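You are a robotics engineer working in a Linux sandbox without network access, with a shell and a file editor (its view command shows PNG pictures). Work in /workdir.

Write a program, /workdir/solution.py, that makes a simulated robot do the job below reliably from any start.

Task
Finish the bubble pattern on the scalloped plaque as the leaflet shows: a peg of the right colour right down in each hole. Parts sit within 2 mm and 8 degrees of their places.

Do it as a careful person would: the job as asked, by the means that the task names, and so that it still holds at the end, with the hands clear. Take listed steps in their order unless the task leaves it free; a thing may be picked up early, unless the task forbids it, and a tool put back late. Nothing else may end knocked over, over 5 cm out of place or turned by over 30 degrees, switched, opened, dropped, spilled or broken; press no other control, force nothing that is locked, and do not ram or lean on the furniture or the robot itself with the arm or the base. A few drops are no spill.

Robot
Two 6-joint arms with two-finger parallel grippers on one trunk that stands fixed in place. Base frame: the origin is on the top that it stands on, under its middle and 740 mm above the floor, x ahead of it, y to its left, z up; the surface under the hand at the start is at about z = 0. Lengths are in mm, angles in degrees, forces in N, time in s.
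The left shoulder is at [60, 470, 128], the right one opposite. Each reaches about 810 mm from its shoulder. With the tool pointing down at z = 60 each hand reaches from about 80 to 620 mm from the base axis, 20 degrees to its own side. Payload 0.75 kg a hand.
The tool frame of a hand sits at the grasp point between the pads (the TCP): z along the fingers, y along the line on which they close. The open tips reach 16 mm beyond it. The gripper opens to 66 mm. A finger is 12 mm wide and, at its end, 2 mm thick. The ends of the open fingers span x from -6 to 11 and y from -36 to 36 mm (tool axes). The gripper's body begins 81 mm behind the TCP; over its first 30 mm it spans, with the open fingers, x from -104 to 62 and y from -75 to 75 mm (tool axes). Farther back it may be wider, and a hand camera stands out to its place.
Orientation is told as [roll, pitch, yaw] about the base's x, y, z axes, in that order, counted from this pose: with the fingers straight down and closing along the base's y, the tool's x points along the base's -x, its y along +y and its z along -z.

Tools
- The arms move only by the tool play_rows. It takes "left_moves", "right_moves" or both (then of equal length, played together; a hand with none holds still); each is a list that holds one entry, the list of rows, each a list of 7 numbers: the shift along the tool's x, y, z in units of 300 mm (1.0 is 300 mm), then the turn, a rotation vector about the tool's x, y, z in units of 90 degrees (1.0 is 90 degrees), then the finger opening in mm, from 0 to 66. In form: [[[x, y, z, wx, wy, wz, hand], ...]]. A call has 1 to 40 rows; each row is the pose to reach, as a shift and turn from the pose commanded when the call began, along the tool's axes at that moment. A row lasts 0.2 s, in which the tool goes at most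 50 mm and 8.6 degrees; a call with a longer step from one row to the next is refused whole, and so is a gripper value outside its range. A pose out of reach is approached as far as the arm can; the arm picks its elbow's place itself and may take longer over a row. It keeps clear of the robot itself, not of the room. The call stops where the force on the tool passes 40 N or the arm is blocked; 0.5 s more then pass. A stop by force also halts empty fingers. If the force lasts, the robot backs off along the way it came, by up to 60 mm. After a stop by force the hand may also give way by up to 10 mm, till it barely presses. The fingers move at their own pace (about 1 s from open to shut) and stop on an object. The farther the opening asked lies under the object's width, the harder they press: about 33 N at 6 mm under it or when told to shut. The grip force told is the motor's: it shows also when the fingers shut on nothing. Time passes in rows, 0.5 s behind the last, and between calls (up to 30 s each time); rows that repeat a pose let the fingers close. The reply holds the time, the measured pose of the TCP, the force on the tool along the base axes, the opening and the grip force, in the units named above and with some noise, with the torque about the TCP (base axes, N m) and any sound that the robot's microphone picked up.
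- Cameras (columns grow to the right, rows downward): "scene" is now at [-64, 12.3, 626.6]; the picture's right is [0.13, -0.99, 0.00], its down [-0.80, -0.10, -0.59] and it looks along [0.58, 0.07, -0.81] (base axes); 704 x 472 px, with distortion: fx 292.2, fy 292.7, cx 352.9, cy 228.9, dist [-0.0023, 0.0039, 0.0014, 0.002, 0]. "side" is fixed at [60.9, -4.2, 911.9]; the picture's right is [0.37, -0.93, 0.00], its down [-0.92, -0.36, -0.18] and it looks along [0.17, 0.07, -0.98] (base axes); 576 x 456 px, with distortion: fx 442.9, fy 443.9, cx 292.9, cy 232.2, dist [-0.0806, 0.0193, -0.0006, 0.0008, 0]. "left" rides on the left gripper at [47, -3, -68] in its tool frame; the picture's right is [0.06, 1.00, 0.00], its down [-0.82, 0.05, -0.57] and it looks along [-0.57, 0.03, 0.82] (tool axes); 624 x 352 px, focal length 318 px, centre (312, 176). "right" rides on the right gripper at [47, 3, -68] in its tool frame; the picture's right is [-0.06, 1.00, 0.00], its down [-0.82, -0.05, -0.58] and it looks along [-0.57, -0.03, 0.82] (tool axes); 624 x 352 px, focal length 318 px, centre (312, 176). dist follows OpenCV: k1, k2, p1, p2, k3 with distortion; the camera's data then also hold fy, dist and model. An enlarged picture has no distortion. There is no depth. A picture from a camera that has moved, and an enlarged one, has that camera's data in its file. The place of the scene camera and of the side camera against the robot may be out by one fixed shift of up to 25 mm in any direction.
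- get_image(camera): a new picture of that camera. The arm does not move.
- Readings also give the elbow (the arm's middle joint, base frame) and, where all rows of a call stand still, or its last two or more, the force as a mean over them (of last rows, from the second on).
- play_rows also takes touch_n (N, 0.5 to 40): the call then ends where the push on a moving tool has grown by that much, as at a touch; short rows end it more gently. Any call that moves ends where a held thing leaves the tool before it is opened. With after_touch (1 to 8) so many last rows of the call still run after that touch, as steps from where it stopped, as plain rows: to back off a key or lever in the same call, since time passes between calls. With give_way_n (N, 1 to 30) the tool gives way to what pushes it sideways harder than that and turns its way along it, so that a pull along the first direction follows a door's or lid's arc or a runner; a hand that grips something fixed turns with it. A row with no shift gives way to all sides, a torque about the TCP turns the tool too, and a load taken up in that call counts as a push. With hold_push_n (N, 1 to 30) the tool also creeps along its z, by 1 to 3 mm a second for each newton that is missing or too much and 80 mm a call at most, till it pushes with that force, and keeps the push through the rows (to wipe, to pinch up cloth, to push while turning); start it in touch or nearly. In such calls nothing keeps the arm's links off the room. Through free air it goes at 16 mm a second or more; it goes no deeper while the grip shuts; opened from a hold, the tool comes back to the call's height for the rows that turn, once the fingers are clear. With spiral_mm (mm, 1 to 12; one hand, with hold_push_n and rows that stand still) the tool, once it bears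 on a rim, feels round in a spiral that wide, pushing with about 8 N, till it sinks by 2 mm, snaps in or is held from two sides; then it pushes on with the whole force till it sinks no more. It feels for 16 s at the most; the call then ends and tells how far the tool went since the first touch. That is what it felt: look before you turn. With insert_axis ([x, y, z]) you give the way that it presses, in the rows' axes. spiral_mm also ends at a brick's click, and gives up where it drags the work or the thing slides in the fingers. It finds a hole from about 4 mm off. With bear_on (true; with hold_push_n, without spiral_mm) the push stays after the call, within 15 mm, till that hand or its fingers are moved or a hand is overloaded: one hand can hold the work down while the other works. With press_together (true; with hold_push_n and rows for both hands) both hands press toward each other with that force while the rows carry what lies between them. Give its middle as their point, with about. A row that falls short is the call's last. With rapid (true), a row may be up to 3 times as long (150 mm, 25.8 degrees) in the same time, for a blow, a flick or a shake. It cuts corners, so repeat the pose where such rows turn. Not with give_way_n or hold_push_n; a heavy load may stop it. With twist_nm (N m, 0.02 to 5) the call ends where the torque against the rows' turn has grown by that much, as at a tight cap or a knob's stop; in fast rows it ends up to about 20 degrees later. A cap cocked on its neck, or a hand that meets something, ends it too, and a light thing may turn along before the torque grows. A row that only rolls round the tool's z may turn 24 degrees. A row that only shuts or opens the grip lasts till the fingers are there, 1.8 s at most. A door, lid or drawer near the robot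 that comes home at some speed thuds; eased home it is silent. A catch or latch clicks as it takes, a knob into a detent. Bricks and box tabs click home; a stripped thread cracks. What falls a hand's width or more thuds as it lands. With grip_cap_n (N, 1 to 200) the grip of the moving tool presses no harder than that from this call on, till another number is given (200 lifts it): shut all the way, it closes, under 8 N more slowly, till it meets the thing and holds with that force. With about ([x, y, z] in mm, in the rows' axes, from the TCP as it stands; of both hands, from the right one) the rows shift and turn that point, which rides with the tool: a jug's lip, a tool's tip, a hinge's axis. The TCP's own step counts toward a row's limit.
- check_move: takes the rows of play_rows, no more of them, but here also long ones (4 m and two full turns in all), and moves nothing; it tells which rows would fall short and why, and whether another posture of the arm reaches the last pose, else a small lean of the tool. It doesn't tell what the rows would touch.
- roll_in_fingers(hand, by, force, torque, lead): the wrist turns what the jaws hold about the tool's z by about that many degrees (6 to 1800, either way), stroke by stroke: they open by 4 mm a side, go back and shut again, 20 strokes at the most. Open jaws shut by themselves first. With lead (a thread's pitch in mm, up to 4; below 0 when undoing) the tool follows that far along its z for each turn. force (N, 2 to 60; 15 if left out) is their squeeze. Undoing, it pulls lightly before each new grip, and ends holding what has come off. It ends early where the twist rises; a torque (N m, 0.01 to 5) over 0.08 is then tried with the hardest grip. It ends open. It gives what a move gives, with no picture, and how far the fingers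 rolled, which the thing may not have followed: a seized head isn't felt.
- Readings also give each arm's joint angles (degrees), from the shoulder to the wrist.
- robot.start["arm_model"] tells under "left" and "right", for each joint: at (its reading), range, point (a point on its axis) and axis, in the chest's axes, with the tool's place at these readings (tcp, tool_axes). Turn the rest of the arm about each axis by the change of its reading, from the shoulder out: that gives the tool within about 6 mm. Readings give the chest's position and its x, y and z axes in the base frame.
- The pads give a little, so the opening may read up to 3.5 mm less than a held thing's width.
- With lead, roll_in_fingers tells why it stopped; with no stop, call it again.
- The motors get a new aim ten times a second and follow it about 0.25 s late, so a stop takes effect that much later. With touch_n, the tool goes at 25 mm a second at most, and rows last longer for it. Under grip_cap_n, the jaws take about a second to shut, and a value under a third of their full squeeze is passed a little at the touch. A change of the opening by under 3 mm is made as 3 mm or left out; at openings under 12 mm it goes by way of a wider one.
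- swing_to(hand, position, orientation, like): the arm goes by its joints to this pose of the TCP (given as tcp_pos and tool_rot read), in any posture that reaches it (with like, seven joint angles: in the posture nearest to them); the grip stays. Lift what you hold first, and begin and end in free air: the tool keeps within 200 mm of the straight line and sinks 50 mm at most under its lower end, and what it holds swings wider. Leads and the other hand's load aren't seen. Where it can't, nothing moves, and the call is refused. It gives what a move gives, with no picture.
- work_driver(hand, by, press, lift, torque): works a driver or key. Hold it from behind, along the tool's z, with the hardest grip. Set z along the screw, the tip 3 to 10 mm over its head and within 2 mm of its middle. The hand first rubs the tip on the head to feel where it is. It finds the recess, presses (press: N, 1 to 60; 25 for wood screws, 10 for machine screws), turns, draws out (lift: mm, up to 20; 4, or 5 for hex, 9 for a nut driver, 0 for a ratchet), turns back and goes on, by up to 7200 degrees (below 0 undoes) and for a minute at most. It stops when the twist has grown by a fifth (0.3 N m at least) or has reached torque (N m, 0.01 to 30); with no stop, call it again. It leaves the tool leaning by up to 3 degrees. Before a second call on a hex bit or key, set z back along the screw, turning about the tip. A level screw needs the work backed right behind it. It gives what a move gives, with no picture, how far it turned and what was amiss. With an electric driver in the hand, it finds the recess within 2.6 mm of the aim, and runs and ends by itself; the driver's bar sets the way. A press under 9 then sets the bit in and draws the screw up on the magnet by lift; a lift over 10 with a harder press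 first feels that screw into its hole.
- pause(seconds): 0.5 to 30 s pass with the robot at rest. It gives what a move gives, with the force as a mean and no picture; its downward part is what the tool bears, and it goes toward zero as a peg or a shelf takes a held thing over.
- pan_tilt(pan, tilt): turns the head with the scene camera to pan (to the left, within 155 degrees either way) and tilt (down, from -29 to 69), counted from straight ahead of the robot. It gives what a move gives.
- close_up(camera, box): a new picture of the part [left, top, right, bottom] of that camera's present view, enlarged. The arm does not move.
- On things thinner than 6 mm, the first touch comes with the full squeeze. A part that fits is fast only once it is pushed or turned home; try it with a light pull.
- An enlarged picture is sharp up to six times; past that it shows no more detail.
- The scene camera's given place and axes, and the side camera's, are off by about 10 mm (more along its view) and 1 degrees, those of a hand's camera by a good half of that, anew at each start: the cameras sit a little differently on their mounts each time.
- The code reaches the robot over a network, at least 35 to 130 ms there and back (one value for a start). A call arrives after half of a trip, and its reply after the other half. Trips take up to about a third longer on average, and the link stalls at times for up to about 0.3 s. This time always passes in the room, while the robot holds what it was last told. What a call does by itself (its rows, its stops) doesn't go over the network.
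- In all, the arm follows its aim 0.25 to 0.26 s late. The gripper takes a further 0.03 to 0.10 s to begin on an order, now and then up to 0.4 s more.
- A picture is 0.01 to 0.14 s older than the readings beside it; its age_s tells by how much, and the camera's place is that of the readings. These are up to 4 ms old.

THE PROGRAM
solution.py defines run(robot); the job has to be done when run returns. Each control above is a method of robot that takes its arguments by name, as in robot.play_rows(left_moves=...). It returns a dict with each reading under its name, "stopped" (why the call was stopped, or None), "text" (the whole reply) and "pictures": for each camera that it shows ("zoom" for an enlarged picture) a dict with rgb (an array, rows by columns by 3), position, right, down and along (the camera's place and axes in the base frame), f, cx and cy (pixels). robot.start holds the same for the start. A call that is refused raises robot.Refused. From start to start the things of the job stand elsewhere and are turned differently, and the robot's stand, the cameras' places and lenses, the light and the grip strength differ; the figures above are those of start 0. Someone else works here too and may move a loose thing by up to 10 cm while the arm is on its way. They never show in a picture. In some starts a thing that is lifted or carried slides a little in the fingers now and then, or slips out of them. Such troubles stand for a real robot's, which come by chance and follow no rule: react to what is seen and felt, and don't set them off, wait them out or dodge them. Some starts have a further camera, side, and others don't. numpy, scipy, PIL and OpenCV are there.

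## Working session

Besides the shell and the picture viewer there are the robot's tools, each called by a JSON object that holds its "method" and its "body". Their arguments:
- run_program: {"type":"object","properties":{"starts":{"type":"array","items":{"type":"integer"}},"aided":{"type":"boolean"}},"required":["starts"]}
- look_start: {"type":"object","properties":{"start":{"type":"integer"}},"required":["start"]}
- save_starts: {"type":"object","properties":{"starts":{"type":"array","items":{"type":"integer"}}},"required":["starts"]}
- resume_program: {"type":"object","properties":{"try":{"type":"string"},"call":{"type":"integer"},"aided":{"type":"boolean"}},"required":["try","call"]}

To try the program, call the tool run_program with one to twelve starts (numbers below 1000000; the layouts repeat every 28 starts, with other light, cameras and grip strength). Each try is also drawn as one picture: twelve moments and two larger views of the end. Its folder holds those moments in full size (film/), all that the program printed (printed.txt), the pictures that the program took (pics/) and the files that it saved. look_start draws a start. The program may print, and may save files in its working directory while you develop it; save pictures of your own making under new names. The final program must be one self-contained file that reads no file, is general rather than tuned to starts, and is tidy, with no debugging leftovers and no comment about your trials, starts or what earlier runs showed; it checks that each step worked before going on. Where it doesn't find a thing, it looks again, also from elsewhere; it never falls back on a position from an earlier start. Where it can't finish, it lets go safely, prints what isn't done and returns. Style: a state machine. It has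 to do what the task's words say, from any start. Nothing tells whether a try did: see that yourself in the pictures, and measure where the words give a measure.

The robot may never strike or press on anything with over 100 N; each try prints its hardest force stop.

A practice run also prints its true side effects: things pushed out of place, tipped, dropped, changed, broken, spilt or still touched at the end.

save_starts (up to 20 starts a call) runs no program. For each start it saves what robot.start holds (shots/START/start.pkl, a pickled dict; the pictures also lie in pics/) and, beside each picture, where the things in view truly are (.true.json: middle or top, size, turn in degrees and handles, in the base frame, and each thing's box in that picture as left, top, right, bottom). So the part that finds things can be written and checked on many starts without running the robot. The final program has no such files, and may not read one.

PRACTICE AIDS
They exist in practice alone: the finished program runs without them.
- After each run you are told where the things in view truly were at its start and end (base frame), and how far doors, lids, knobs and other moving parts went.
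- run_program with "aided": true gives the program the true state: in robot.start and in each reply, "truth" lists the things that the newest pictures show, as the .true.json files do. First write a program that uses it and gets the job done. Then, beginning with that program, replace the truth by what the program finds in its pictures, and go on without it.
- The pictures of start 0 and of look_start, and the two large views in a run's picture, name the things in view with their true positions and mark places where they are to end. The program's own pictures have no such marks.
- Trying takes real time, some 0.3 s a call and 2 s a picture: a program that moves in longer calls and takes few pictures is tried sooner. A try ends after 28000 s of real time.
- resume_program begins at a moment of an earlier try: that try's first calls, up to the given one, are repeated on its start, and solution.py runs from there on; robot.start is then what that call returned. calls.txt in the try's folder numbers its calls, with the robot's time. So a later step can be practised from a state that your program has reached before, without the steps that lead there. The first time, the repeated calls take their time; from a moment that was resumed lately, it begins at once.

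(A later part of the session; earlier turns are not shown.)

```bash
cd /workdir && cat src/c_plaque.py src/d_pegs.py
```

```text
# ---------------------------------------------------------------- the plaque

BOARD = 15.0
PLAQUE_RADIUS = 107.0
PATTERN = {
    "blue": [(62.06, -41.66), (47.45, -5.96), (68.88, 26.04)],
    "red": [(26.15, -55.62), (11.87, -19.77), (16.74, 18.45), (39.58, 49.54)],
    "green": [(-17.79, -49.15), (-23.98, 3.23), (-5.69, 52.71)],
    "pink": [(-59.35, -42.06), (-62.0, 5.09), (-49.97, 50.74)],
}
HOLES = [(colour, np.array([x, y, 0.0])) for colour, places in PATTERN.items() for x, y in places]
HOLE, TEAL, PURPLE, YELLOW = range(4)


def plaque_marks():
    """Holes, printed dots and rim beads in the plaque's own frame: places, kinds and radii."""
    rim = np.arange(22) * 360 / 22
    groups = [
        (HOLE, 5.1, [place[:2] for _, place in HOLES]),
        (TEAL, 2.6, [(-6.52, -25.49), (9.82, -65.49), (35.63, 70.21), (13.36, 49.99), (-3.67, 17.6)]),
        (PURPLE, 2.9, [(-43.57, -17.52), (-31.19, -66.38), (-13.21, 74.34), (-26.35, 55.43), (-39.41, 23.56)]),
        (YELLOW, 5.2, [97 * rot_z(angle + 9.4)[:2, 0] for angle in rim]),
        (TEAL, 2.6, [97 * rot_z(angle + 17.58)[:2, 0] for angle in rim]),
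    ]
    table = np.array([(x, y, 0.0, kind, radius) for kind, radius, places in groups for x, y in places])
    return table[:, :3], table[:, 3].astype(int), table[:, 4]


MARKS, MARK_KINDS, MARK_RADII = plaque_marks()
INNER = np.linalg.norm(MARKS, axis=1) < 90


def find_spots(view, size):
    """Round spots on a light ground, narrower than `size` pixels: centres, kinds and long radii."""
    smooth = cv2.GaussianBlur(view.rgb.astype(np.float32), (0, 0), 0.7) + 4
    ground = cv2.morphologyEx(cv2.GaussianBlur(smooth, (0, 0), 1.2), cv2.MORPH_CLOSE, np.ones((size, size), np.uint8))
    ratio = smooth / ground
    mask = ndimage.binary_fill_holes(ratio.min(2) < 0.64).astype(np.uint8)
    count, labels, boxes, centres = cv2.connectedComponentsWithStats(mask, connectivity=4)
    spots = []
    for index in range(1, count):
        x, y, width, height, area = boxes[index]
        corners = np.array([[x, y], [x + width - 1, y + height - 1]])
        if area < 10 or max(width, height) > 1.2 * size or not view.shows(corners, 2).all():
            continue
        rows, columns = np.nonzero(labels[y:y + height, x:x + width] == index)
        short, long = 2 * np.sqrt(np.linalg.eigvalsh(np.cov(columns, rows) + np.eye(2) / 12))
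        if area < 0.96 * np.pi * short * long or long > 3 * short:
            continue
        red, green, blue = tint = np.median(ratio[y + rows, x + columns], 0)
        if tint.max() < 0.45 and np.ptp(tint) < 0.17:
            kind = HOLE
        elif red > 0.6 and blue < 0.6 * red and green > 0.5 * red:
            kind = YELLOW
        elif red < 0.7 * green:
            kind = TEAL
        elif green < 0.8 * blue:
            kind = PURPLE
        else:
            continue
        spots.append((*centres[index], kind, long))
    spots = np.array(spots).reshape(-1, 4)
    return spots[:, :2], spots[:, 2].astype(int), spots[:, 3]


def flat_fit(source, target):
    """The level frame that best carries the source points onto the target points."""
    a, b = source - source.mean(0), target - target.mean(0)
    rot = rot_z(bearing(((a * b)[:, :2].sum(), (a[:, 0] * b[:, 1] - a[:, 1] * b[:, 0]).sum())))
    return Pose(rot, target.mean(0) - rot @ source.mean(0))


class Sighting:
    """The plaque's marks as one picture shows them."""

    def __init__(self, view, size=61):
        self.view = view
        pixels, kinds, radii = find_spots(view, size)
        points = view.on_level(pixels, BOARD)
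        radii = radii * view.depth(points) / view.focal[0]
        expected = np.where((kinds == HOLE) | (kinds == YELLOW), 5.1, 2.8)
        sized = (radii > 0.6 * expected) & (radii < 1.6 * expected)
        self.pixels, self.kinds, self.points = pixels[sized], kinds[sized], points[sized]
        self.spots = self.marks = np.zeros(0, int)

    def pair(self, points, within):
        """Pairs the spots, given in the plaque's frame, with marks of their kind."""
        gaps = np.linalg.norm(points[:, None, :2] - MARKS[:, :2], axis=2) + 1e3 * (self.kinds[:, None] != MARK_KINDS)
        self.spots = np.nonzero(gaps.min(1) < within)[0]
        self.marks = gaps.argmin(1)[self.spots]
        return len(self.spots)

    def guesses(self):
        """Frames of the plaque that put two inner marks on two spots, the best supported first."""
        inner, found = np.nonzero(INNER)[0], []
        spans = MARKS[inner, None] - MARKS[inner]
        usable = np.nonzero(self.kinds != YELLOW)[0]
        usable = usable[np.argsort((self.kinds[usable] == TEAL), kind="stable")][:14]
        for a, b in itertools.combinations(usable, 2):
            length = np.linalg.norm(self.points[a] - self.points[b])
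            fits = np.abs(np.linalg.norm(spans, axis=2) - length) < 1.5 + 0.06 * length
            fits &= (MARK_KINDS[inner, None] == self.kinds[a]) & (MARK_KINDS[inner] == self.kinds[b])
            for i, j in np.argwhere(fits) if length > 30 else []:
                plaque = flat_fit(MARKS[inner[[i, j]]], self.points[[a, b]])
                found.append((self.pair(plaque.inverse() @ self.points, 5.0) + INNER[self.marks].sum(), plaque))
        return [plaque for _, plaque in sorted(found, key=lambda item: -item[0])[:6]]

    def resect(self, plaque):
        """The camera's pose in the plaque's frame, by the marks alone; None where too few agree."""
        camera = plaque.inverse() @ self.view.pose
        for within in (6.0, 5.0, 3.0, 1.5, 1.0):
            if self.pair(self.view.on_level(self.pixels, 0.0, camera), within) < 7:
                return None
            marks, pixels = MARKS[self.marks], self.pixels[self.spots]
            fit = least_squares(lambda step: np.r_[(self.view.project(marks, camera.nudged(step)) - pixels).ravel(), step / 50],
                                np.zeros(6), loss="soft_l1")
            camera = camera.nudged(fit.x)
        return camera

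    def search(self, expected=None):
        """The camera's pose in the plaque's frame, or None; the expected frame of the plaque is tried first."""
        if expected is not None:
            camera = self.resect(expected)
            if camera is not None and INNER[self.marks].any() and len(self.marks) >= 0.8 * len(self.pixels):
                return camera
        best, most = None, 0
        for plaque in ([] if expected is None else [expected]) + self.guesses():
            camera = self.resect(plaque)
            if camera is not None and INNER[self.marks].sum() >= 4 and len(self.marks) + INNER[self.marks].sum() > most:
                best, most = camera, len(self.marks) + INNER[self.marks].sum()
        if most < 15:
            return None
        self.pair(self.view.on_level(self.pixels, 0.0, best), 1.0)
        return best


def fit_arms(shots, plaque):
    """Fits the arms' zero errors and camera mounts, and the plaque's frame, to (arm, sighting) pairs."""
    arms = list(dict.fromkeys(arm for arm, _ in shots))
    spread = np.tile([1.0, 0.5, 0.5, 3.5, 1.2, 1.2, 0.4, 0.4, 0.4, 4.0, 4.0, 6.0], len(arms))

    def frame(x):
        return plaque.nudged([0, 0, x[0], x[1], x[2], 0])

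    def misses(x):
        errors, out = dict(zip(arms, x[3:].reshape(-1, 2, 6))), [x[3:] / spread]
        for arm, seen in shots:
            pixels = seen.view.project(frame(x) @ MARKS[seen.marks], arm.camera_pose(seen.view, *errors[arm]))
            out.append((pixels - seen.pixels[seen.spots]).ravel() * 3 / np.sqrt(len(seen.marks)))
        return np.concatenate(out)

    fit = least_squares(misses, np.zeros(3 + len(spread)))
    fit = least_squares(misses, fit.x, loss="soft_l1", f_scale=1.5)
    for arm, errors in zip(arms, fit.x[3:].reshape(-1, 2, 6)):
        arm.zero_error, arm.mount_error = errors
    return frame(fit.x), float(np.sqrt(np.mean(fit.fun[len(spread):] ** 2)))


# ---------------------------------------------------------------- pegs

STEM_LENGTH, STEM_RADIUS = 10.0, 2.75
HEADS = {"blue": (10.5, 6.0, 8.9), "red": (7.9, 5.8, 7.6), "green": (9.5, 5.9, 8.5), "pink": (11.9, 6.1, 9.7),
         "yellow": (9.5, 5.9, 8.5)}
MIDDLE = 5.0
CIRCLE = np.array([rot_z(angle)[:, 0] for angle in range(0, 360, 10)])
DIRECTIONS = np.array([rot_z(137.508 * index) @ [np.sqrt(1 - z * z), 0, z] for index, z in enumerate(np.linspace(1, -1, 360))])
SLIDES = np.array([step for step in itertools.product(np.arange(-5.6, 5.7, 0.7), repeat=2) if np.hypot(*step) < 5.9])


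def frame_along(axis):
    """The rotation whose z is the given direction and whose y is level."""
    return rot_z(bearing(axis)) @ rot_y(angle_between(axis, UP))


class Peg:
    """A peg: the frame's origin is the middle of its head, and its z runs from the stem to the dome."""

    def __init__(self, colour, pose):
        self.colour, self.pose = colour, pose
        self.radius, self.collar, self.dome = HEADS[colour]

    @classmethod
    def at(cls, colour, middle, axis=UP):
        return cls(colour, Pose(frame_along(axis), middle))

    @property
    def middle(self):
        return self.pose.pos

    @property
    def axis(self):
        return self.pose.rot[:, 2]

    def point(self, height):
        """The point of the axis that lies this far above the underside of the head."""
        return self.middle + self.axis * (height - MIDDLE)

    def solids(self):
        """Points on the head and points on the stem."""
        arc = np.radians(np.arange(0, 90, 11))
        rings = np.array([(STEM_RADIUS, -STEM_LENGTH), (STEM_RADIUS, 0.0), (self.radius, 0.0),
                          *zip(self.radius * np.cos(arc), self.collar + self.dome * np.sin(arc))])
        points = self.pose @ (rings[:, None, :1] * CIRCLE + (rings[:, None, 1:] - MIDDLE) * UP)
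        return points[2:].reshape(-1, 3), points[:2].reshape(-1, 3)

    @property
    def lowest(self):
        return min(solid[:, 2].min() for solid in self.solids())


class Outline:
    """The outline of a peg in a picture: two convex polygons, for the head and the stem."""

    def __init__(self, peg, view):
        self.parts = []
        for solid in peg.solids():
            pixels = view.project(solid)
            corners = pixels[cv2.convexHull(pixels.astype(np.float32), returnPoints=False)[:, 0]]
            edges = np.roll(corners, -1, 0) - corners
            lengths = np.linalg.norm(edges, axis=1) + 1e-9
            self.parts.append((corners, edges, lengths, edges[:, ::-1] * [1, -1] / lengths[:, None]))

    def distances(self, pixels):
        """Signed distance of each pixel from each of the two polygons."""
        return np.array([(pixels @ normals.T - (corners * normals).sum(1)).max(1) for corners, _, _, normals in self.parts])

    def samples(self, spacing):
        """Evenly spaced points of the outline, their outward normals, and which of them are on the stem."""
        found = []
        for index, (corners, edges, lengths, normals) in enumerate(self.parts):
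            ends = np.cumsum(lengths)
            way = np.arange(spacing / 2, ends[-1], spacing)
            edge = np.searchsorted(ends, way)
            points = corners[edge] + edges[edge] * (1 - (ends[edge] - way) / lengths[edge])[:, None]
            outer = self.distances(points)[1 - index] > 0.3 * spacing
            found.append((points[outer], normals[edge][outer], np.full(outer.sum(), index == 1)))
        return tuple(np.concatenate(column) for column in zip(*found))


def colour_slopes(rgb, blur):
    """Gradients of brightness and of two tints, all on a log scale, along the columns and the rows."""
    logs = np.log(cv2.GaussianBlur(rgb.astype(np.float32), (0, 0), blur) + 10)
    mixed = logs @ np.array([[0.33, 0.33, 0.33], [0.7, -0.7, 0.0], [0.4, 0.4, -0.8]], np.float32).T
    return [cv2.Sobel(mixed, cv2.CV_32F, *order, ksize=3) / 8 for order in ((1, 0), (0, 1))]


def edge_field(slopes, noise):
    """Direction of the edge at each pixel as a doubled angle, of length 1 for a clear edge."""
    across, down = slopes
    xx, yy, xy = (across ** 2).sum(2), (down ** 2).sum(2), (across * down).sum(2)
    return np.dstack([xx - yy, 2 * xy]) / (xx + yy + noise ** 2)[..., None]


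def pick(image, pixels):
    """Values of an image at an array of pixel places."""
    flat = pixels.reshape(-1, 2).astype(np.float32)
    padded = np.resize(flat, (len(flat) // 1024 + 1, 1024, 2))
    values = cv2.remap(image, padded, None, cv2.INTER_LINEAR, borderMode=cv2.BORDER_REPLICATE)
    return values.reshape(-1, image.shape[2])[:len(flat)].reshape(*pixels.shape[:-1], -1)


def edge_support(field, pixels, normals):
    """How well the edges at these pixels run across these normals, from -1 to 1."""
    doubled = np.stack([normals[..., 0] ** 2 - normals[..., 1] ** 2, 2 * normals[..., 0] * normals[..., 1]], -1)
    return (pick(field, pixels) * doubled).sum(-1)


class Patch(View):
    """A small part of a picture, redrawn at a fixed scale as if the camera looked straight at it."""

    SCALE, HALF = 6.0, 168

    def __init__(self, view, target):
        sight = np.asarray(target, float) - view.pose.pos
        right = unit(np.cross(view.pose.rot[:, 1], sight))
        self.pose = Pose(np.column_stack([right, np.cross(unit(sight), right), unit(sight)]), view.pose.pos)
        self.focal, self.centre = np.full(2, self.SCALE * np.linalg.norm(sight)), np.full(2, float(self.HALF))
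        grid = np.dstack(np.meshgrid(*[np.arange(2 * self.HALF)] * 2))
        source = view.project(view.pose.pos + 100 * self.rays(grid))
        self.rgb = pick(view.rgb.astype(np.float32), source)
        self.slopes = colour_slopes(self.rgb, max(1.1, 0.6 * self.focal[0] / view.focal[0]))
        for slope in self.slopes:
            slope[~view.shows(source, 2)] = 0
        self.field = cv2.GaussianBlur(edge_field(self.slopes, 0.012), (0, 0), 0.3 * self.SCALE)

    def edges_near(self, peg, reach):
        """For points along the peg's outline: the edge within `reach` mm, and how clear it is (0 to 1)."""
        points, normals, _ = Outline(peg, self).samples(self.SCALE)
        steps = np.arange(-reach * self.SCALE, reach * self.SCALE + 0.1, 0.5)
        probes = points[:, None] + normals[:, None] * steps[:, None]
        across, down = (pick(slope, probes) for slope in self.slopes)
        nx, ny = normals[:, None, :1], normals[:, None, 1:]
        strength = np.linalg.norm(across * nx + down * ny, axis=2) - np.linalg.norm(down * nx - across * ny, axis=2)
        peaks = np.zeros_like(strength, bool)
        peaks[:, 1:-1] = (strength[:, 1:-1] >= strength[:, :-2]) & (strength[:, 1:-1] > strength[:, 2:])
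        clear = np.maximum(strength, 0) * peaks
        clear = clear / (clear + 0.02)
        best = np.argmax(clear * np.exp(-(steps / steps[-1]) ** 2), axis=1)
        rows = np.arange(len(points))
        return probes[rows, best], clear[rows, best]


def fit_peg(peg, patches, spread, reaches=(2.5, 1.5, 0.8)):
    """Draws the peg's outline onto the edges; `spread` is the doubt in its tilt (degrees) and in x, y, z (mm)."""
    start, step = peg, np.zeros(5)
    spread = np.array([spread[0], *spread], float)

    def moved(x):
        x = x * np.minimum(spread, 1.0)
        return Peg(start.colour, Pose(start.pose.rot @ rot_vec([x[0], x[1], 0]), start.middle + x[2:]))

    for reach in reaches:
        edges = [patch.edges_near(moved(step), reach) for patch in patches]

        def misses(x):
            trial = moved(x)
            gaps = [Outline(trial, patch).distances(points).min(0) * clear / (0.2 * reach * Patch.SCALE)
                    for patch, (points, clear) in zip(patches, edges)]
            return np.concatenate([*gaps, 2 * x / np.maximum(spread, 1.0)])

        for _ in range(3):
            here = misses(step)
            slope = np.array([misses(step + 0.05 * nudge) - here for nudge in np.eye(5)]).T / 0.05
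            weight = 1 / np.sqrt(1 + here ** 2)
            weight[-5:] = 1
            step = step - np.linalg.lstsq(slope * weight[:, None], here * weight, rcond=None)[0]
    return moved(step)


def agreement(peg, patch):
    """For points along the peg's outline: how clearly the picture has an edge right there (0 to 1)."""
    points, clear = patch.edges_near(peg, 1.0)
    return clear * np.exp(-(Outline(peg, patch).distances(points).min(0) / (0.5 * Patch.SCALE)) ** 2)


def triangulate(views, pixels):
    """The point nearest to the rays through these pixels."""
    rays = [unit(view.rays(pixel)) for view, pixel in zip(views, pixels)]
    across = [np.eye(3) - np.outer(ray, ray) for ray in rays]
    return np.linalg.solve(sum(across), sum(part @ view.pose.pos for part, view in zip(across, views)))


def line_up(peg, patch):
    """Slides the peg's outline to where the patch supports it best: that support, and the pixel of its middle."""
    points, normals, _ = Outline(peg, patch).samples(1.5 * Patch.SCALE)
    support = (edge_support(patch.field, points + SLIDES[:, None] * Patch.SCALE, normals) - 0.2).sum(1)
    return support.max(), patch.project(peg.middle) + SLIDES[support.argmax()] * Patch.SCALE


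def match(peg, patches, tilt):
    """Fits a peg to patches whose cameras may each be a little off; returns a score and the fitted peg."""
    pixels = [line_up(peg, patch)[1] for patch in patches]
    middle = triangulate(patches, pixels)
    patches = [copy.copy(patch) for patch in patches]
    for patch, pixel in zip(patches, pixels):
        ray, sight = unit(patch.rays(pixel)), middle - patch.pose.pos
        patch.pose = patch.pose.shifted(sight - ray * (ray @ sight))
    peg = fit_peg(Peg.at(peg.colour, middle, peg.axis), patches, (tilt, 3, 3, 3), (1.6, 1.0, 0.7))
    return sum((agreement(peg, patch) - 0.3).sum() for patch in patches), Peg.at(peg.colour, peg.middle, peg.axis)


def orientations(peg, patches, within=180.0):
    """The ways the peg may lie, with its axis no farther than `within` from the given one, as (score, peg)."""
    axes = DIRECTIONS[DIRECTIONS @ peg.axis >= np.cos(np.radians(within))]
    support = np.array([sum(line_up(Peg.at(peg.colour, peg.middle, axis), patch)[0] for patch in patches) for axis in axes])
    chosen = []
    for axis in axes[np.argsort(-support)]:
        if len(chosen) < 6 and all(angle_between(axis, other) > 17 for other in chosen):
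            chosen.append(axis)
    return [match(Peg.at(peg.colour, peg.middle, axis), patches, 15.0) for axis in chosen]


def locate(peg, view, level):
    """The peg moved across the direction `level` to where one view shows it, and how clearly it shows (0 to 1)."""
    patch = Patch(view, peg.middle)
    rough = Peg(peg.colour, peg.pose.shifted(patch.rays(line_up(peg, patch)[1]) * patch.depth(peg.middle) + patch.pose.pos - peg.middle))
    seen = fit_peg(rough, [patch], (0.01, 3, 3, 3), (1.4, 0.8))
    sight = seen.middle - patch.pose.pos
    middle = patch.pose.pos + sight * ((peg.middle - patch.pose.pos) @ level) / (sight @ level)
    return Peg(peg.colour, Pose(peg.pose.rot, middle)), agreement(seen, patch).mean()


def is_there(peg, view):
    """Whether a view shows a peg of that colour in just that place."""
    face = view.project(peg.middle + CIRCLE[::3] * 4.5 + 3 * UP)
    if not view.shows(face, 3).all() or has_tint(pick(cv2.blur(view.rgb, (3, 3)), face), peg.colour).mean() < 0.6:
        return False
    seen, clear = locate(peg, view, UP)
    return clear > 0.3 and np.linalg.norm(seen.middle - peg.middle) < 1.8


def tints(rgb):
    """How much redder and how much bluer than green the pixel values are, on a log scale."""
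    red, green, blue = np.moveaxis(np.log(np.asarray(rgb, float) + 10), -1, 0)
    return np.stack([red - green, blue - green], -1)


def has_tint(rgb, colour):
    """Whether pixel values may be those of a peg of this colour, in light or in shadow."""
    warm, cool = np.moveaxis(tints(rgb), -1, 0)
    return {"blue": (cool > 0.5) & (cool > warm + 0.15),
            "green": (warm < -0.2) & (cool < 0.2),
            "yellow": (cool < -0.8) & (warm < 0.75),
            "red": (warm > 1.0) & (cool < 0.4 * (warm - 1.0)),
            "pink": (warm > 0.3) & (warm < 1.9) & (cool > -0.3) & (cool < 0.7 * warm)}[colour]


def level_grid(low, high, z, step=1.5):
    xs, ys = np.arange(low[0], high[0], step), np.arange(low[1], high[1], step)
    return np.stack(np.broadcast_arrays(xs[:, None], ys, float(z)), -1).reshape(-1, 3)


def find_heads(view, colours, places, least=0.42):
    """Round heads of the given colours among the places, as (score, colour, place), the clearest first."""
    places = places[view.shows(view.project(places), 6) & (view.depth(places) > 40)]
    if not len(places):
        return []
    scale = view.focal[0] / np.median(view.depth(places))
    field = edge_field(colour_slopes(view.rgb, max(1.0, 0.55 * scale)), 0.04 / scale)
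    smooth = cv2.GaussianBlur(view.rgb.astype(np.float32), (0, 0), 0.8 * scale)
    sight = places - view.pose.pos
    first = np.cross(view.pose.rot[:, 1], sight)
    spokes = np.stack([first, np.cross(sight, first)], 1)
    spokes /= np.linalg.norm(spokes, axis=2, keepdims=True)
    centres = view.project(places)
    spokes = view.project(places[:, None] + spokes) - centres[:, None]
    inner = pick(smooth, centres[:, None] + 4.0 * CIRCLE[::6, :2] @ spokes)
    found = []
    for colour in colours:
        tinted = np.nonzero(has_tint(inner, colour).sum(1) >= 4)[0]
        if not len(tinted):
            continue
        rim = CIRCLE[::2, :2] @ spokes[tinted]
        normals = rim / np.linalg.norm(rim, axis=2, keepdims=True)
        scores = np.max([edge_support(field, centres[tinted, None] + rim * HEADS[colour][0] * size, normals).mean(1)
                         for size in (0.92, 1.04)], axis=0)
        found += [(score, colour, place) for score, place in zip(scores[scores > least], places[tinted][scores > least])]
    return apart(found)


def apart(heads):
    """The clearest of the heads that are not on top of a clearer one."""
    kept = []
    for head in sorted(heads, key=lambda item: -item[0]):
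        if all(np.linalg.norm(head[2] - other[2]) > 13 for other in kept):
            kept.append(head)
    return kept
```

```bash
cd /workdir && cat src/e_room.py src/f_plan.py; cat dev/mk.sh dev/hook2.py dev/ld.py
```

```text
# ---------------------------------------------------------------- the room

HOLDER_TOP = 18.0
LEAFLET_WIDTH, LEAFLET_HEIGHT, LEAFLET_LEAN = 420.0, 265.0, 28.0
MAST = np.array([[0.0, 0.0, 0.0], [-160.0, 0.0, 700.0]])
WALL_Y = -550.0


def paper_tint(view, plaque):
    face = plaque @ np.concatenate([CIRCLE * radius for radius in (15, 35, 55, 86)])
    colours = pick(view.rgb.astype(np.float32), view.project(face))
    return np.median(tints(colours[colours[:, 1] >= np.median(colours[:, 1])]), 0)


def find_holders(view, plaque):
    """The wooden holders, as (frame on the table, half sizes)."""
    warm, cool = np.moveaxis(tints(cv2.GaussianBlur(view.rgb, (0, 0), 1.0)) - paper_tint(view, plaque), -1, 0)
    wood = cv2.morphologyEx(((cool < -0.3) & (warm < 0.3 - cool)).astype(np.uint8), cv2.MORPH_OPEN, np.ones((3, 3)))
    holders = []
    for contour in cv2.findContours(wood, cv2.RETR_EXTERNAL, cv2.CHAIN_APPROX_SIMPLE)[0]:
        hull = cv2.convexHull(contour)[:, 0]
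        if cv2.contourArea(hull) < 300:
            continue
        area, outline = cv2.intersectConvexConvex(*[view.on_level(hull, z)[:, :2].astype(np.float32) for z in (0, HOLDER_TOP)])
        if 6000 < area < 22000:
            (x, y), size, angle = cv2.minAreaRect(outline)
            if np.hypot(x - plaque.pos[0], y - plaque.pos[1]) > PLAQUE_RADIUS and max(size) < 195 and abs(y) < 410 and 0 < x < 600:
                holders.append((Pose(rot_z(angle), (x, y, 0)), np.array(size) / 2 + 1))
    return holders


def find_leaflet(view, plaque):
    """The frame at the middle of the leaflet's foot, its x pointing to the back; None where it is not seen."""
    xs, ys = np.arange(250.0, 640.0, 2), np.arange(-450.0, 450.0, 2)
    cells = np.stack(np.broadcast_arrays(xs[:, None], ys, 0.0), -1)
    tint = tints(pick(cv2.GaussianBlur(view.rgb.astype(np.float32), (0, 0), 0.8), view.project(cells))) - paper_tint(view, plaque)
    table = np.median(tint[:50], (0, 1))
    paper = np.linalg.norm(tint, axis=2) < 0.5 * np.linalg.norm(table)
    paper &= np.linalg.norm((cells - plaque.pos)[..., :2] - [5, 0], axis=2) > PLAQUE_RADIUS + 12
    paper = ndimage.binary_opening(paper, np.ones((2, 4)))
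    edge = np.column_stack([xs[paper.argmax(0)], ys, np.zeros_like(ys)])[paper.any(0)]
    best, most = None, 0.25 * LEAFLET_WIDTH
    for angle in range(-25, 26):
        local = edge @ rot_z(angle)
        near = np.abs(local[:, :1] - local[:, 0]) < 3
        if len(local) and near.sum(1).max() > most:
            foot = local[near[near.sum(1).argmax()]]
            middle = np.array([np.median(foot[:, 0]), np.percentile(foot[:, 1], [1, 99]).mean(), 0])
            best, most = Pose(rot_z(angle), rot_z(angle) @ middle), len(foot)
    return best


@functools.cache
def hand_shape(opening):
    """Points on a hand in its tool frame, and the room that each of them needs."""
    sections = [(15.7, -2, 8), (10, -4.5, 9.5), (5, -7, 11), (0, -9, 12), (-10, -13, 14), (-20, -17.5, 16), (-35, -24, 23), (-50, -30, 30)]
    fingers = [(x, way * (opening / 2 + thick), z, 0) for z, near, far in sections for x in np.linspace(near, far, 3)
               for thick in (0, 2 + 0.45 * (15.7 - z)) for way in (-1, 1)]
    rail = [(x, y, z, 8) for x in (-25, 25) for y in np.linspace(-78, 78, 7) for z in (-72, -110)]
    ends = [(x, y, z, 8) for x, z in ((45, -62), (60, -80), (60, -110), (-60, -80), (-90, -83), (-104, -105), (-112, -122))
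            for y in (-28, 0, 28)]
    wrist = [(0, 0, z, 55) for z in (-150, -200, -245)]
    shape = np.array(fingers + rail + ends + wrist, float)
    return shape[:, :3], shape[:, 3]


def outside(*excesses):
    """Distance from a box, given by how far the points lie beyond each pair of its faces."""
    excesses = np.array(excesses)
    return np.linalg.norm(np.maximum(excesses, 0), axis=0) + np.minimum(excesses.max(0), 0)


class Room:
    """What is known of the things on the table, and how near a hand would come to them."""

    def __init__(self):
        self.plaque = self.leaflet = None
        self.holders, self.loose, self.filled = [], [], set()

    def seated(self, hole):
        """The peg as it belongs in a hole."""
        colour, place = HOLES[hole]
        return Peg.at(colour, self.plaque @ place + UP * MIDDLE)

    def empty(self, colour):
        return [hole for hole, (wanted, _) in enumerate(HOLES) if wanted == colour and hole not in self.filled]

    def on_holder(self, point):
        return any((np.abs(frame.inverse() @ point)[:2] < half).all() for frame, half in self.holders)

    def on_plaque(self, point):
        return np.linalg.norm((point - self.plaque.pos)[:2]) < PLAQUE_RADIUS

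    def footing(self, peg):
        """How far a peg's height is from any at which it could rest where it is, in mm."""
        levels = [0.0]
        if self.on_holder(peg.middle):
            levels += [HOLDER_TOP, HOLDER_TOP - STEM_LENGTH]
        if self.on_plaque(peg.middle):
            levels += [BOARD, BOARD - STEM_LENGTH]
        return min(abs(peg.lowest - level) for level in levels)

    def identify(self, colour, patches):
        """The peg that the patches show, or None, and whether more views could hardly change that."""
        guess = Peg.at(colour, triangulate(patches, [patch.centre for patch in patches]))
        if not 0 < guess.middle[2] < 45:
            return None, False
        score, upright = match(guess, patches, 0.01)
        if score > 8 * len(patches) and self.on_holder(upright.middle) and abs(upright.middle[2] - HOLDER_TOP - MIDDLE) < 3:
            return upright, True
        found = [(score + 2 * len(patches), upright)] + [item for item in orientations(guess, patches) if item[1].axis[2] < 0.95]
        found = sorted(((score - 2 * max(self.footing(peg) - 1.5, 0), peg) for score, peg in found), key=lambda item: -item[0])
        score, peg = found[0]
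        rival = max((other for other, rival in found if angle_between(rival.axis, peg.axis) > 25), default=-np.inf)
        if score < 2 * len(patches):
            return None, False
        return peg, score - rival > 5 and (peg is upright or len(patches) > 2)

    def behind_leaflet(self, points):
        """Whether the points on the table lie under the leaflet or are hidden by it."""
        if self.leaflet is None:
            return np.zeros(len(points), bool)
        x, y, _ = (self.leaflet.inverse() @ points).T
        return (x > -10) & (np.abs(y) < LEAFLET_WIDTH / 2 + 5 + 0.35 * x)

    def gaps(self, arm, pose, opening, skip=None, other=None):
        """The hand's least distance from each obstacle but the peg `skip`; `other` is a pose of the other hand."""
        points, pads = hand_shape(round(opening))
        points = pose @ points
        x, y, z = points.T
        rim = np.linalg.norm((points - self.plaque.pos)[:, :2], axis=1)
        along = np.clip((points - MAST[0]) @ unit(MAST[1] - MAST[0]), 0, None)
        gaps = [z, y - WALL_Y, outside(rim - PLAQUE_RADIUS, z - BOARD), outside(np.abs(rim - 97) - 6, z - BOARD - 3),
                np.linalg.norm(points - MAST[0] - along[:, None] * unit(MAST[1] - MAST[0]), axis=1) - 32,
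                outside(np.hypot(x, y) - 56, z - 25), outside(np.linalg.norm((points - arm.kin.shoulder)[:, :2], axis=1) - 75, z - 170)]
        gaps += [outside(*(np.abs(frame.inverse() @ points)[:, :2] - half).T, z - HOLDER_TOP) for frame, half in self.holders]
        if self.leaflet is not None:
            local = self.leaflet.inverse() @ points
            gaps.append(outside(-local @ rot_y(LEAFLET_LEAN)[:, 0], np.abs(local[:, 1]) - LEAFLET_WIDTH / 2, z - LEAFLET_HEIGHT) - 6)
        pegs = [peg for peg in self.loose if peg is not skip] + [self.seated(hole) for hole in self.filled]
        gaps += [np.linalg.norm(points - peg.middle, axis=1) - peg.radius - 1.5 for peg in pegs]
        theirs, their_pads = hand_shape(round(arm.partner.width))
        gaps.append((cdist(points, (other or arm.partner.tool) @ theirs) - their_pads).min(1))
        return (np.array(gaps) - pads).min(1)


class Head:
    """The scene camera on the robot's head."""

    def __init__(self, robot):
        self.robot = robot
        self.size = robot.start["pictures"]["scene"]["rgb"].shape[1::-1]
        self.error = Pose(np.eye(3), np.zeros(3))
        self.turned = self.whole = None

    def turn(self, pan, tilt):
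        if self.turned != (pan, tilt):
            self.robot.pan_tilt(pan=pan, tilt=tilt)
            self.turned = (pan, tilt)
            self.survey()

    def survey(self):
        self.whole = self.look()

    def look(self, box=None):
        view = View(self.robot.close_up(camera="scene", box=box or [0, 0, *self.size])["pictures"]["zoom"])
        view.pose = view.told @ self.error
        return view

    def look_over(self, low, high):
        """An enlarged picture of a rectangle of the table."""
        corners = [(x, y, 15.0) for x in (low[0], high[0]) for y in (low[1], high[1])]
        pixels = self.whole.project(corners, self.whole.told @ self.error)
        return self.look(box_round((pixels.min(0) + pixels.max(0)) / 2, np.ptp(pixels, axis=0) / 2, self.size))


# ---------------------------------------------------------------- planning

TRAVEL_HEIGHT = 62.0
GRIP_ROOM, RELEASE_ROOM = 12.0, 8.0
NOTHING = (np.inf, None)


def by_head(lean):
    """The tool's pose in the frame of a peg that it holds by the collar of the head."""
    rot = tool_axes(0, lean)
    height = 4.0 + 3.0 * abs(np.sin(np.radians(lean)))
    return Pose(rot, UP * (height - MIDDLE) - rot @ [3.0, 0.0, 14.0])


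def by_stem(lean):
    """The tool's pose in the frame of a peg that it holds by the stem."""
    rot = tool_axes(0, 180 + lean)
    height = -2.5 - 3.5 * np.cos(np.radians(lean)) - 5.0 * abs(np.sin(np.radians(lean)))
    return Pose(rot, UP * (height - MIDDLE) - rot @ [3.0, 0.0, 12.2])


def parked(arm, low=False):
    """A pose at the side, out of the other hand's way and out of the scene camera's view."""
    return Pose(tool_axes(0), (340.0, 440.0 * arm.outward, 95.0 if low else 240.0))


def cheapest(plans):
    return min(plans, key=lambda plan: plan[0], default=NOTHING)


def strain(q, pose):
    """How awkward a posture is: a leaning tool, a twisted or straight wrist and a stretched elbow all count."""
    return (0.03 * angle_between(pose.rot[:, 2], -UP) + 0.012 * abs(q[3]) + 0.003 * abs(q[5])
            + 0.05 * max(0, 40 - q[2]) + 0.05 * max(0, 32 - q[4]))


class Planner:
    """Chooses tool poses and ways that the arms can reach and that keep clear of everything in the room."""

    def __init__(self, room):
        self.room = room

    def round_peg(self, arm, peg, hold, opening, in_air=False, other=None):
        """The best turn of a hold about the peg's axis, as (cost, tool pose)."""
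        plans = []
        for spin in range(0, 360, 15):
            pose = peg.pose.nudged([0, 0, spin, 0, 0, 0]) @ hold
            back = -pose.rot[:, 2] if in_air else UP
            q = arm.solve(pose)
            if q is None or any(arm.solve(way) is None for way in (pose.shifted(15 * back), arm.funnel(pose, peg.middle, 32, back))):
                continue
            plans.append((strain(q, pose), pose))
        best = NOTHING
        for cost, pose in sorted(plans, key=lambda plan: plan[0]):
            if cost >= best[0]:
                break
            gaps = self.room.gaps(arm, pose, opening, peg, other)
            if gaps.min() > -1.5:
                best = cheapest([best, (cost + (np.maximum(5 - gaps, 0) ** 2).sum() / 8, pose)])
        return best

    def placing(self, arm, colour, hold):
        """The best empty hole for a held peg, as (cost, (hole, tool pose with the stem just above the hole))."""
        plans = []
        for hole in self.room.empty(colour):
            peg = self.room.seated(hole)
            peg = Peg.at(colour, peg.middle + 2 * UP)
            cost, pose = self.round_peg(arm, peg, hold, 2 * peg.radius + RELEASE_ROOM)
            if pose is not None:
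                own, others = (np.linalg.norm(peg.middle - each.kin.shoulder) for each in (arm, arm.partner))
                plans.append((cost + (own - others) / 300, (hole, pose.shifted(UP * (STEM_LENGTH - 2)))))
        return cheapest(plans)

    def head_grasp(self, arm, peg, leans=(0, -12, 12, -22, 22, -31, 31, -40, 40), **options):
        """The best grasp from which the peg can go straight into a hole, as (cost, tool pose)."""
        best = NOTHING
        for lean in leans:
            cost, pose = self.round_peg(arm, peg, by_head(lean), 2 * peg.radius + GRIP_ROOM, **options)
            if cost + 0.03 * abs(lean) - 1 < best[0]:
                best = cheapest([best, (cost + self.placing(arm, peg.colour, by_head(lean))[0], pose)])
        return best

    def stem_grasp(self, arm, peg):
        """The best grasp of a lying peg by its stem, as (cost, tool pose); a slanting one is easier to hand over."""
        plans = [(lean, self.round_peg(arm, peg, by_stem(lean), 2 * STEM_RADIUS + GRIP_ROOM)) for lean in range(-70, 71, 10)]
        return cheapest([(cost - 0.015 * abs(lean), pose) for lean, (cost, pose) in plans])

    def meeting(self, giver, colour, hold):
        """How to offer a peg that is held by its stem to the other hand, as (cost, giver's tool pose)."""
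        plans = []
        for place, turn, rise in itertools.product([(240, 0, 120), (300, 0, 170)], (-30, 0, 30, 60), (0, 20, 40)):
            peg = Peg.at(colour, np.array(place, float), rot_z(-giver.outward * (90 - turn)) @ rot_y(-rise)[:, 0])
            cost, pose = self.round_peg(giver, peg, hold, 2 * STEM_RADIUS, in_air=True)
            if pose is not None:
                taking = cheapest([self.round_peg(giver.partner, peg, by_head(lean), 2 * peg.radius + GRIP_ROOM, True, pose)
                                   for lean in (-22, 0, 22)])
                plans.append((cost + taking[0], pose))
        return cheapest(plans)

    def free(self, arm, poses, room=8.0):
        """The first of the poses that the arm can take with room to spare, or None."""
        for pose in poses:
            if arm.solve(pose) is not None and self.room.gaps(arm, pose, arm.opening).min() > room:
                return pose
        return None

    def viewpoint(self, arm, point, spin, distance, lean=0.0):
        """A pose that looks at a point with the wrist turned by `spin`, leaning as near to `lean` as it can."""
        rots = [tool_axes(arm.radial(point), lean + extra) @ rot_z(spin) for extra in (0, -10, 10, -20, 20, -30, 30, -40, 40, -50)]
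        return self.free(arm, (arm.facing(point, rot, distance + extra) for extra in (0, 35, 70) for rot in rots))

    def travel(self, arm, goal):
        """Goes up, across above everything on the table, and down to the goal."""
        start, end = arm.joints, arm.joints_for(goal)
        detours = sorted(itertools.product(range(0, 91, 15), range(-45, 181, 15)), key=lambda way: np.hypot(1.5 * way[0], way[1]))
        heights = [max((arm.pose_at(q) @ TIPS)[2], TRAVEL_HEIGHT) for q in (start, end)]
        postures = []
        for part in np.linspace(0, 1, int(arm.stride(start, end) / 35) + 2):
            pose = arm.pose_at(start + (end - start) * part)
            pose = pose.shifted(UP * (np.interp(part, (0, 1), heights) - (pose @ TIPS)[2]))
            inward = -rot_z(arm.radial(pose.pos))[:, 0]
            pose = self.free(arm, (pose.shifted(UP * up + inward * back) for up, back in detours), 4.0)
            if pose is None:
                raise Trouble(f"the {arm.side} arm has no free way to {goal.pos.round()}")
            postures.append(arm.solve(pose))
        if not arm.aim_known:
            arm.follow(postures[:1], pace=12, free=False)
            arm.swing(postures[0])
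        arm.follow([*postures, end])

    def park(self, arm, low=False):
        if np.linalg.norm(arm.tool.pos - parked(arm, low).pos) > 25:
            self.travel(arm, parked(arm, low))
#!/bin/bash
# usage: mk.sh [clean | experiment.py]
cd /workdir
if [ "$1" = clean ]; then cat src/[a-g]_*.py > solution.py; else cat src/[a-g]_*.py dev/hook2.py $1 > solution.py; fi
python3 -c "import ast;ast.parse(open('solution.py').read())"; python3 -m pyflakes solution.py 2>/dev/null | head


# ---------------------------------------------------------------- development hooks
import pickle as _pickle, traceback as _tb, time as _time
np.set_printoptions(precision=1, suppress=True, linewidth=200)
LOG, NOTES, OUT, TRUTH = [], [], [], {}
_print = print


def say(*a):
    OUT.append(" ".join(str(x) for x in a))


def print(*a):
    say("!!", *a); _print(round(SPY[0].last["t"]), *a)


class Spy:
    def __init__(self, robot):
        self._r = robot
        self.start, self.Refused = robot.start, robot.Refused
        self.last = robot.start

    def __getattr__(self, name):
        f = getattr(self._r, name)

        def call(**kw):
            r = f(**kw)
            d = {k: v for k, v in r.items() if k != "pictures"}
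            d["pictures"] = {k: {a: b for a, b in v.items() if a != "rgb"} for k, v in r.get("pictures", {}).items()}
            for k, v in r.get("pictures", {}).items():
                d["pictures"][k]["png"] = cv2.imencode(".png", np.ascontiguousarray(v["rgb"]))[1]
            d["call"], d["args"] = name, kw
            LOG.append(d)
            if "t" in r:
                self.last = r
            if r.get("stopped"):
                say("   STOP", len(LOG) - 1, r["stopped"])
            for l in r["text"].split("\n"):
                if "heard" in l or "sound" in l or "out of reach" in l or "short" in l: say("   TEXT", len(LOG) - 1, l[:200])
            return r
        return call


SPY = []


def pp(p):
    return None if p is None else (p.rot.copy(), p.pos.copy())


def pg(p):
    return None if p is None else (p.colour, p.pose.rot.copy(), p.pose.pos.copy())


def note(tag, **kw):
    NOTES.append(dict(tag=tag, at=len(LOG), **kw))


def true_near(colour, p):
    T = [t for d in LOG[-3:] for t in d.get("truth", []) if t["name"].startswith(colour)]
    if not T: return ""
    t = min(T[::-1], key=lambda t: np.linalg.norm(np.array(t["centre"]) - p))
    return f"[true {t['centre']} tilt {t['tilt']}]"


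def tilt(p):
    return f"tilt {angle_between(p.axis, UP):.0f}@{bearing(p.axis):.0f}"


_View = View.__init__
def _vi(self, picture):
    _View(self, picture); self.index = len(LOG) - 1
View.__init__ = _vi
_Patch = Patch.__init__
def _pi(self, view, target):
    _Patch(self, view, target); self.source = (view.index, pp(view.pose), np.array(target, float))
Patch.__init__ = _pi

_identify = Room.identify
def _id(self, colour, patches):
    peg, sure = _identify(self, colour, patches)
    note("identify", colour=colour, patches=[p.source for p in patches], peg=pg(peg), sure=sure, plaque=pp(self.plaque), holders=[(pp(f), h) for f, h in self.holders])
    say("   identify", len(NOTES) - 1, len(patches), sure, *(("None",) if peg is None else (peg.middle, tilt(peg), true_near(colour, peg.middle))))
    return peg, sure
Room.identify = _id

_locate = locate
def locate(peg, view, level):
    seen, clear = _locate(peg, view, level)
    note("locate", peg=pg(peg), seen=pg(seen), view=(view.index, pp(view.pose)), level=level, clear=clear, state=STATE[0])
    if STATE[0] != "survey": say("   locate", len(NOTES) - 1, "shift", seen.middle - peg.middle, f"clear {clear:.2f}", true_near(peg.colour, peg.middle) if STATE[0] != "pick" else "")
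    return seen, clear

_orientations = orientations
def orientations(peg, patches, within=180.0):
    found = _orientations(peg, patches, within)
    note("orient", peg=pg(peg), patches=[p.source for p in patches], within=within, found=[(s, pg(p)) for s, p in found], state=STATE[0])
    say("   orient", len(NOTES) - 1, *[f"{s:.0f}:{tilt(p)} z{p.middle[2]:.0f}" for s, p in sorted(found, key=lambda f: -f[0])[:3]])
    return found

_fit_arms = fit_arms
def fit_arms(shots, plaque):
    plaque, miss = _fit_arms(shots, plaque)
    say("   calib", [sum(a.side == s for a, _ in shots) for s in ("left", "right")], f"rms {miss:.2f}", plaque.pos, *[f"{a.zero_error}{a.mount_error}" for a in dict.fromkeys(a for a, _ in shots)])
    return plaque, miss

_search = Sighting.search
def _se(self, expected=None):
    camera = _search(self, expected)
    note("plaque", view=(self.view.index, pp(self.view.pose)), expected=pp(expected), camera=pp(camera), state=STATE[0])
    if STATE[0] != "calibrate" or camera is None: say("   plaque", len(NOTES) - 1, len(self.pixels), "spots", None if camera is None else (len(self.marks), int(INNER[self.marks].sum()), (self.view.pose @ camera.inverse()).pos, round(angle_between((self.view.pose @ camera.inverse()).rot[:, 2], UP), 1)))
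    return camera
Sighting.search = _se

_move = Arm.move
def _mv(self, *poses, **kw):
    _move(self, *poses, **kw)
    if STATE[0] in ("pick", "insert", "hand_over"):
        e = (self.tool @ TIPS - poses[-1] @ TIPS) @ rot_z(self.radial(self.tool.pos))
        say("     move", len(LOG) - 1, f"z {(poses[-1] @ TIPS)[2]:.1f} miss", e, "F", np.array(self.robot.last[self.side + "_wrist_force"]), "w", self.width)
Arm.move = _mv

STATE = [""]
def _wrap(name):
    f = getattr(Job, name)
    def g(self):
        STATE[0] = name; t0 = _time.process_time()
        say(f"{name.upper()} call {len(LOG)} t {self.robot.last['t']:.0f}", self.arm.side, *((self.peg.colour, self.peg.middle) if name in ("measure",) else ()),
            *(("held", self.held.pos, self.held.rot[:, 2] * 57.3, "hole", self.hole) if self.held is not None else ()))
        out = f(self)
        if name in ("survey", "search"): say("   filled", sorted(self.room.filled), "loose", [(p.colour[:2], *p.middle.round().astype(int).tolist()) for p in self.room.loose], "holders", len(self.room.holders), "leaflet", self.room.leaflet and self.room.leaflet.pos)
        if name == "measure" and out is State.PICK: say("   grasp", "stem" if self.by_stem else "head", f"lean {angle_between(self.grasp.rot[:, 2], -self.peg.axis):.0f}", self.arm.solve(self.grasp).round())
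        return out
    setattr(Job, name, g)
for _s in State:
    _wrap(_s.name.lower())


def run(robot):
    SPY.append(Spy(robot))
    job = Job(SPY[0])
    try:
        globals().get("drive", Job.run)(job)
    except Exception:
        print(_tb.format_exc())
    T = SPY[0].last
    _print("pecks", sum(l.startswith("INSERT") for l in OUT), "inspect", sum(l.startswith("INSPECT") for l in OUT), "cpu", round(_time.process_time()), "pics", sum(bool(d["pictures"]) for d in LOG))
    open("trace.txt", "w").write("\n".join(OUT))
    _pickle.dump({"start": robot.start, "log": LOG, "notes": NOTES}, open("log.pkl", "wb"))
import sys; sys.path.insert(0,'/workdir')
import pickle, numpy as np, cv2, glob, types
from PIL import Image
S=types.ModuleType('S'); exec(compile(''.join(open(f).read() for f in sorted(glob.glob('/workdir/src/[a-z]_*.py'))),'all.py','exec'),S.__dict__)
np.set_printoptions(precision=2,suppress=True,linewidth=200)
def load(run): return pickle.load(open(glob.glob(f'/workdir/runs/{run}*/log.pkl')[0] if not run.endswith('.pkl') else run,'rb'))
def pic(D,i,pose=None):
    p=dict(list(D['log'][i]['pictures'].values())[0])
    if 'png' in p: p['rgb']=cv2.imdecode(p['png'],cv2.IMREAD_COLOR)
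    v=S.View(p)
    if pose is not None: v.pose=S.Pose(*pose)
    return v
def peg_of(p): return S.Peg(p[0],S.Pose(p[1],p[2]))
def patches_of(D,n): return [S.Patch(pic(D,i,pose),t) for i,pose,t in n['patches']]
def view(D,n):
    d=D['log'][n['at']-1]; v=S.View(list(d['pictures'].values())[0])
    if n.get('pose'): v.pose=S.Pose(*n['pose'])
    return v
def sheet(ims,cols,out='/workdir/dev/m.png'):
    H=max(i.shape[0] for i in ims); W=max(i.shape[1] for i in ims); rows=(len(ims)+cols-1)//cols
    o=np.zeros((rows*H,cols*W,3),np.uint8)
    for k,i in enumerate(ims): o[k//cols*H:k//cols*H+i.shape[0],k%cols*W:k%cols*W+i.shape[1]]=i
    Image.fromarray(o).save(out)
def replay(D,lo=0,hi=9999,out=None):
    class Rb: start=D['start']
    A={s:S.Arm(Rb,s) for s in('left','right')}
    for i,d in enumerate(D['log']):
        a=None
        if d['call']=='swing_to':
            a=A[d['args']['hand']]; a.aim=S.Pose(S.Rotation.from_euler('xyz',d['args']['orientation'],degrees=True).as_matrix()@S.TOOL_DOWN,d['args']['position']); n=0; c0=None
        elif d['call']=='play_rows':
            s='left' if 'left_moves' in d['args'] else 'right'; a=A[s]; r=np.array(d['args'][s+'_moves'][0]); n=len(r); r=r[-1]; c0=a.kin.inverse(a.aim)
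            a.aim=a.aim@S.Pose(S.rot_vec(r[3:6]*90),r[:3]*300)
        if a:
            q0=a.joints; a.read(d); qc=a.kin.inverse(a.aim)
            if qc is None: continue
            if out is not None: out.append(dict(i=i,side=a.side,n=n,q=a.joints,q0=q0,qc=qc,c0=c0,t=d['t'],kin=a.kin))
            elif lo<=i<hi: print(i,a.side[0],n,'q',a.joints.round(0),'dcmd',None if c0 is None else qc-c0,'moved',a.joints-q0,'lag',a.joints-qc)
def draw(peg,patch,g=0.7,size=None,col=(0,255,255)):
    im=(255*(np.clip(patch.rgb,0,255)/255.)**g).astype(np.uint8).copy()
    if peg is not None:
        pts,n,_=S.Outline(peg,patch).samples(9)
        for p in pts: cv2.circle(im,(int(p[0]*16),int(p[1]*16)),14,col,-1,cv2.LINE_AA,4)
    im=im[40:-40,40:-40]
    return im if size is None else cv2.resize(im,(size,size),interpolation=cv2.INTER_AREA)
def colour(t): return t['name'].split()[0]
```

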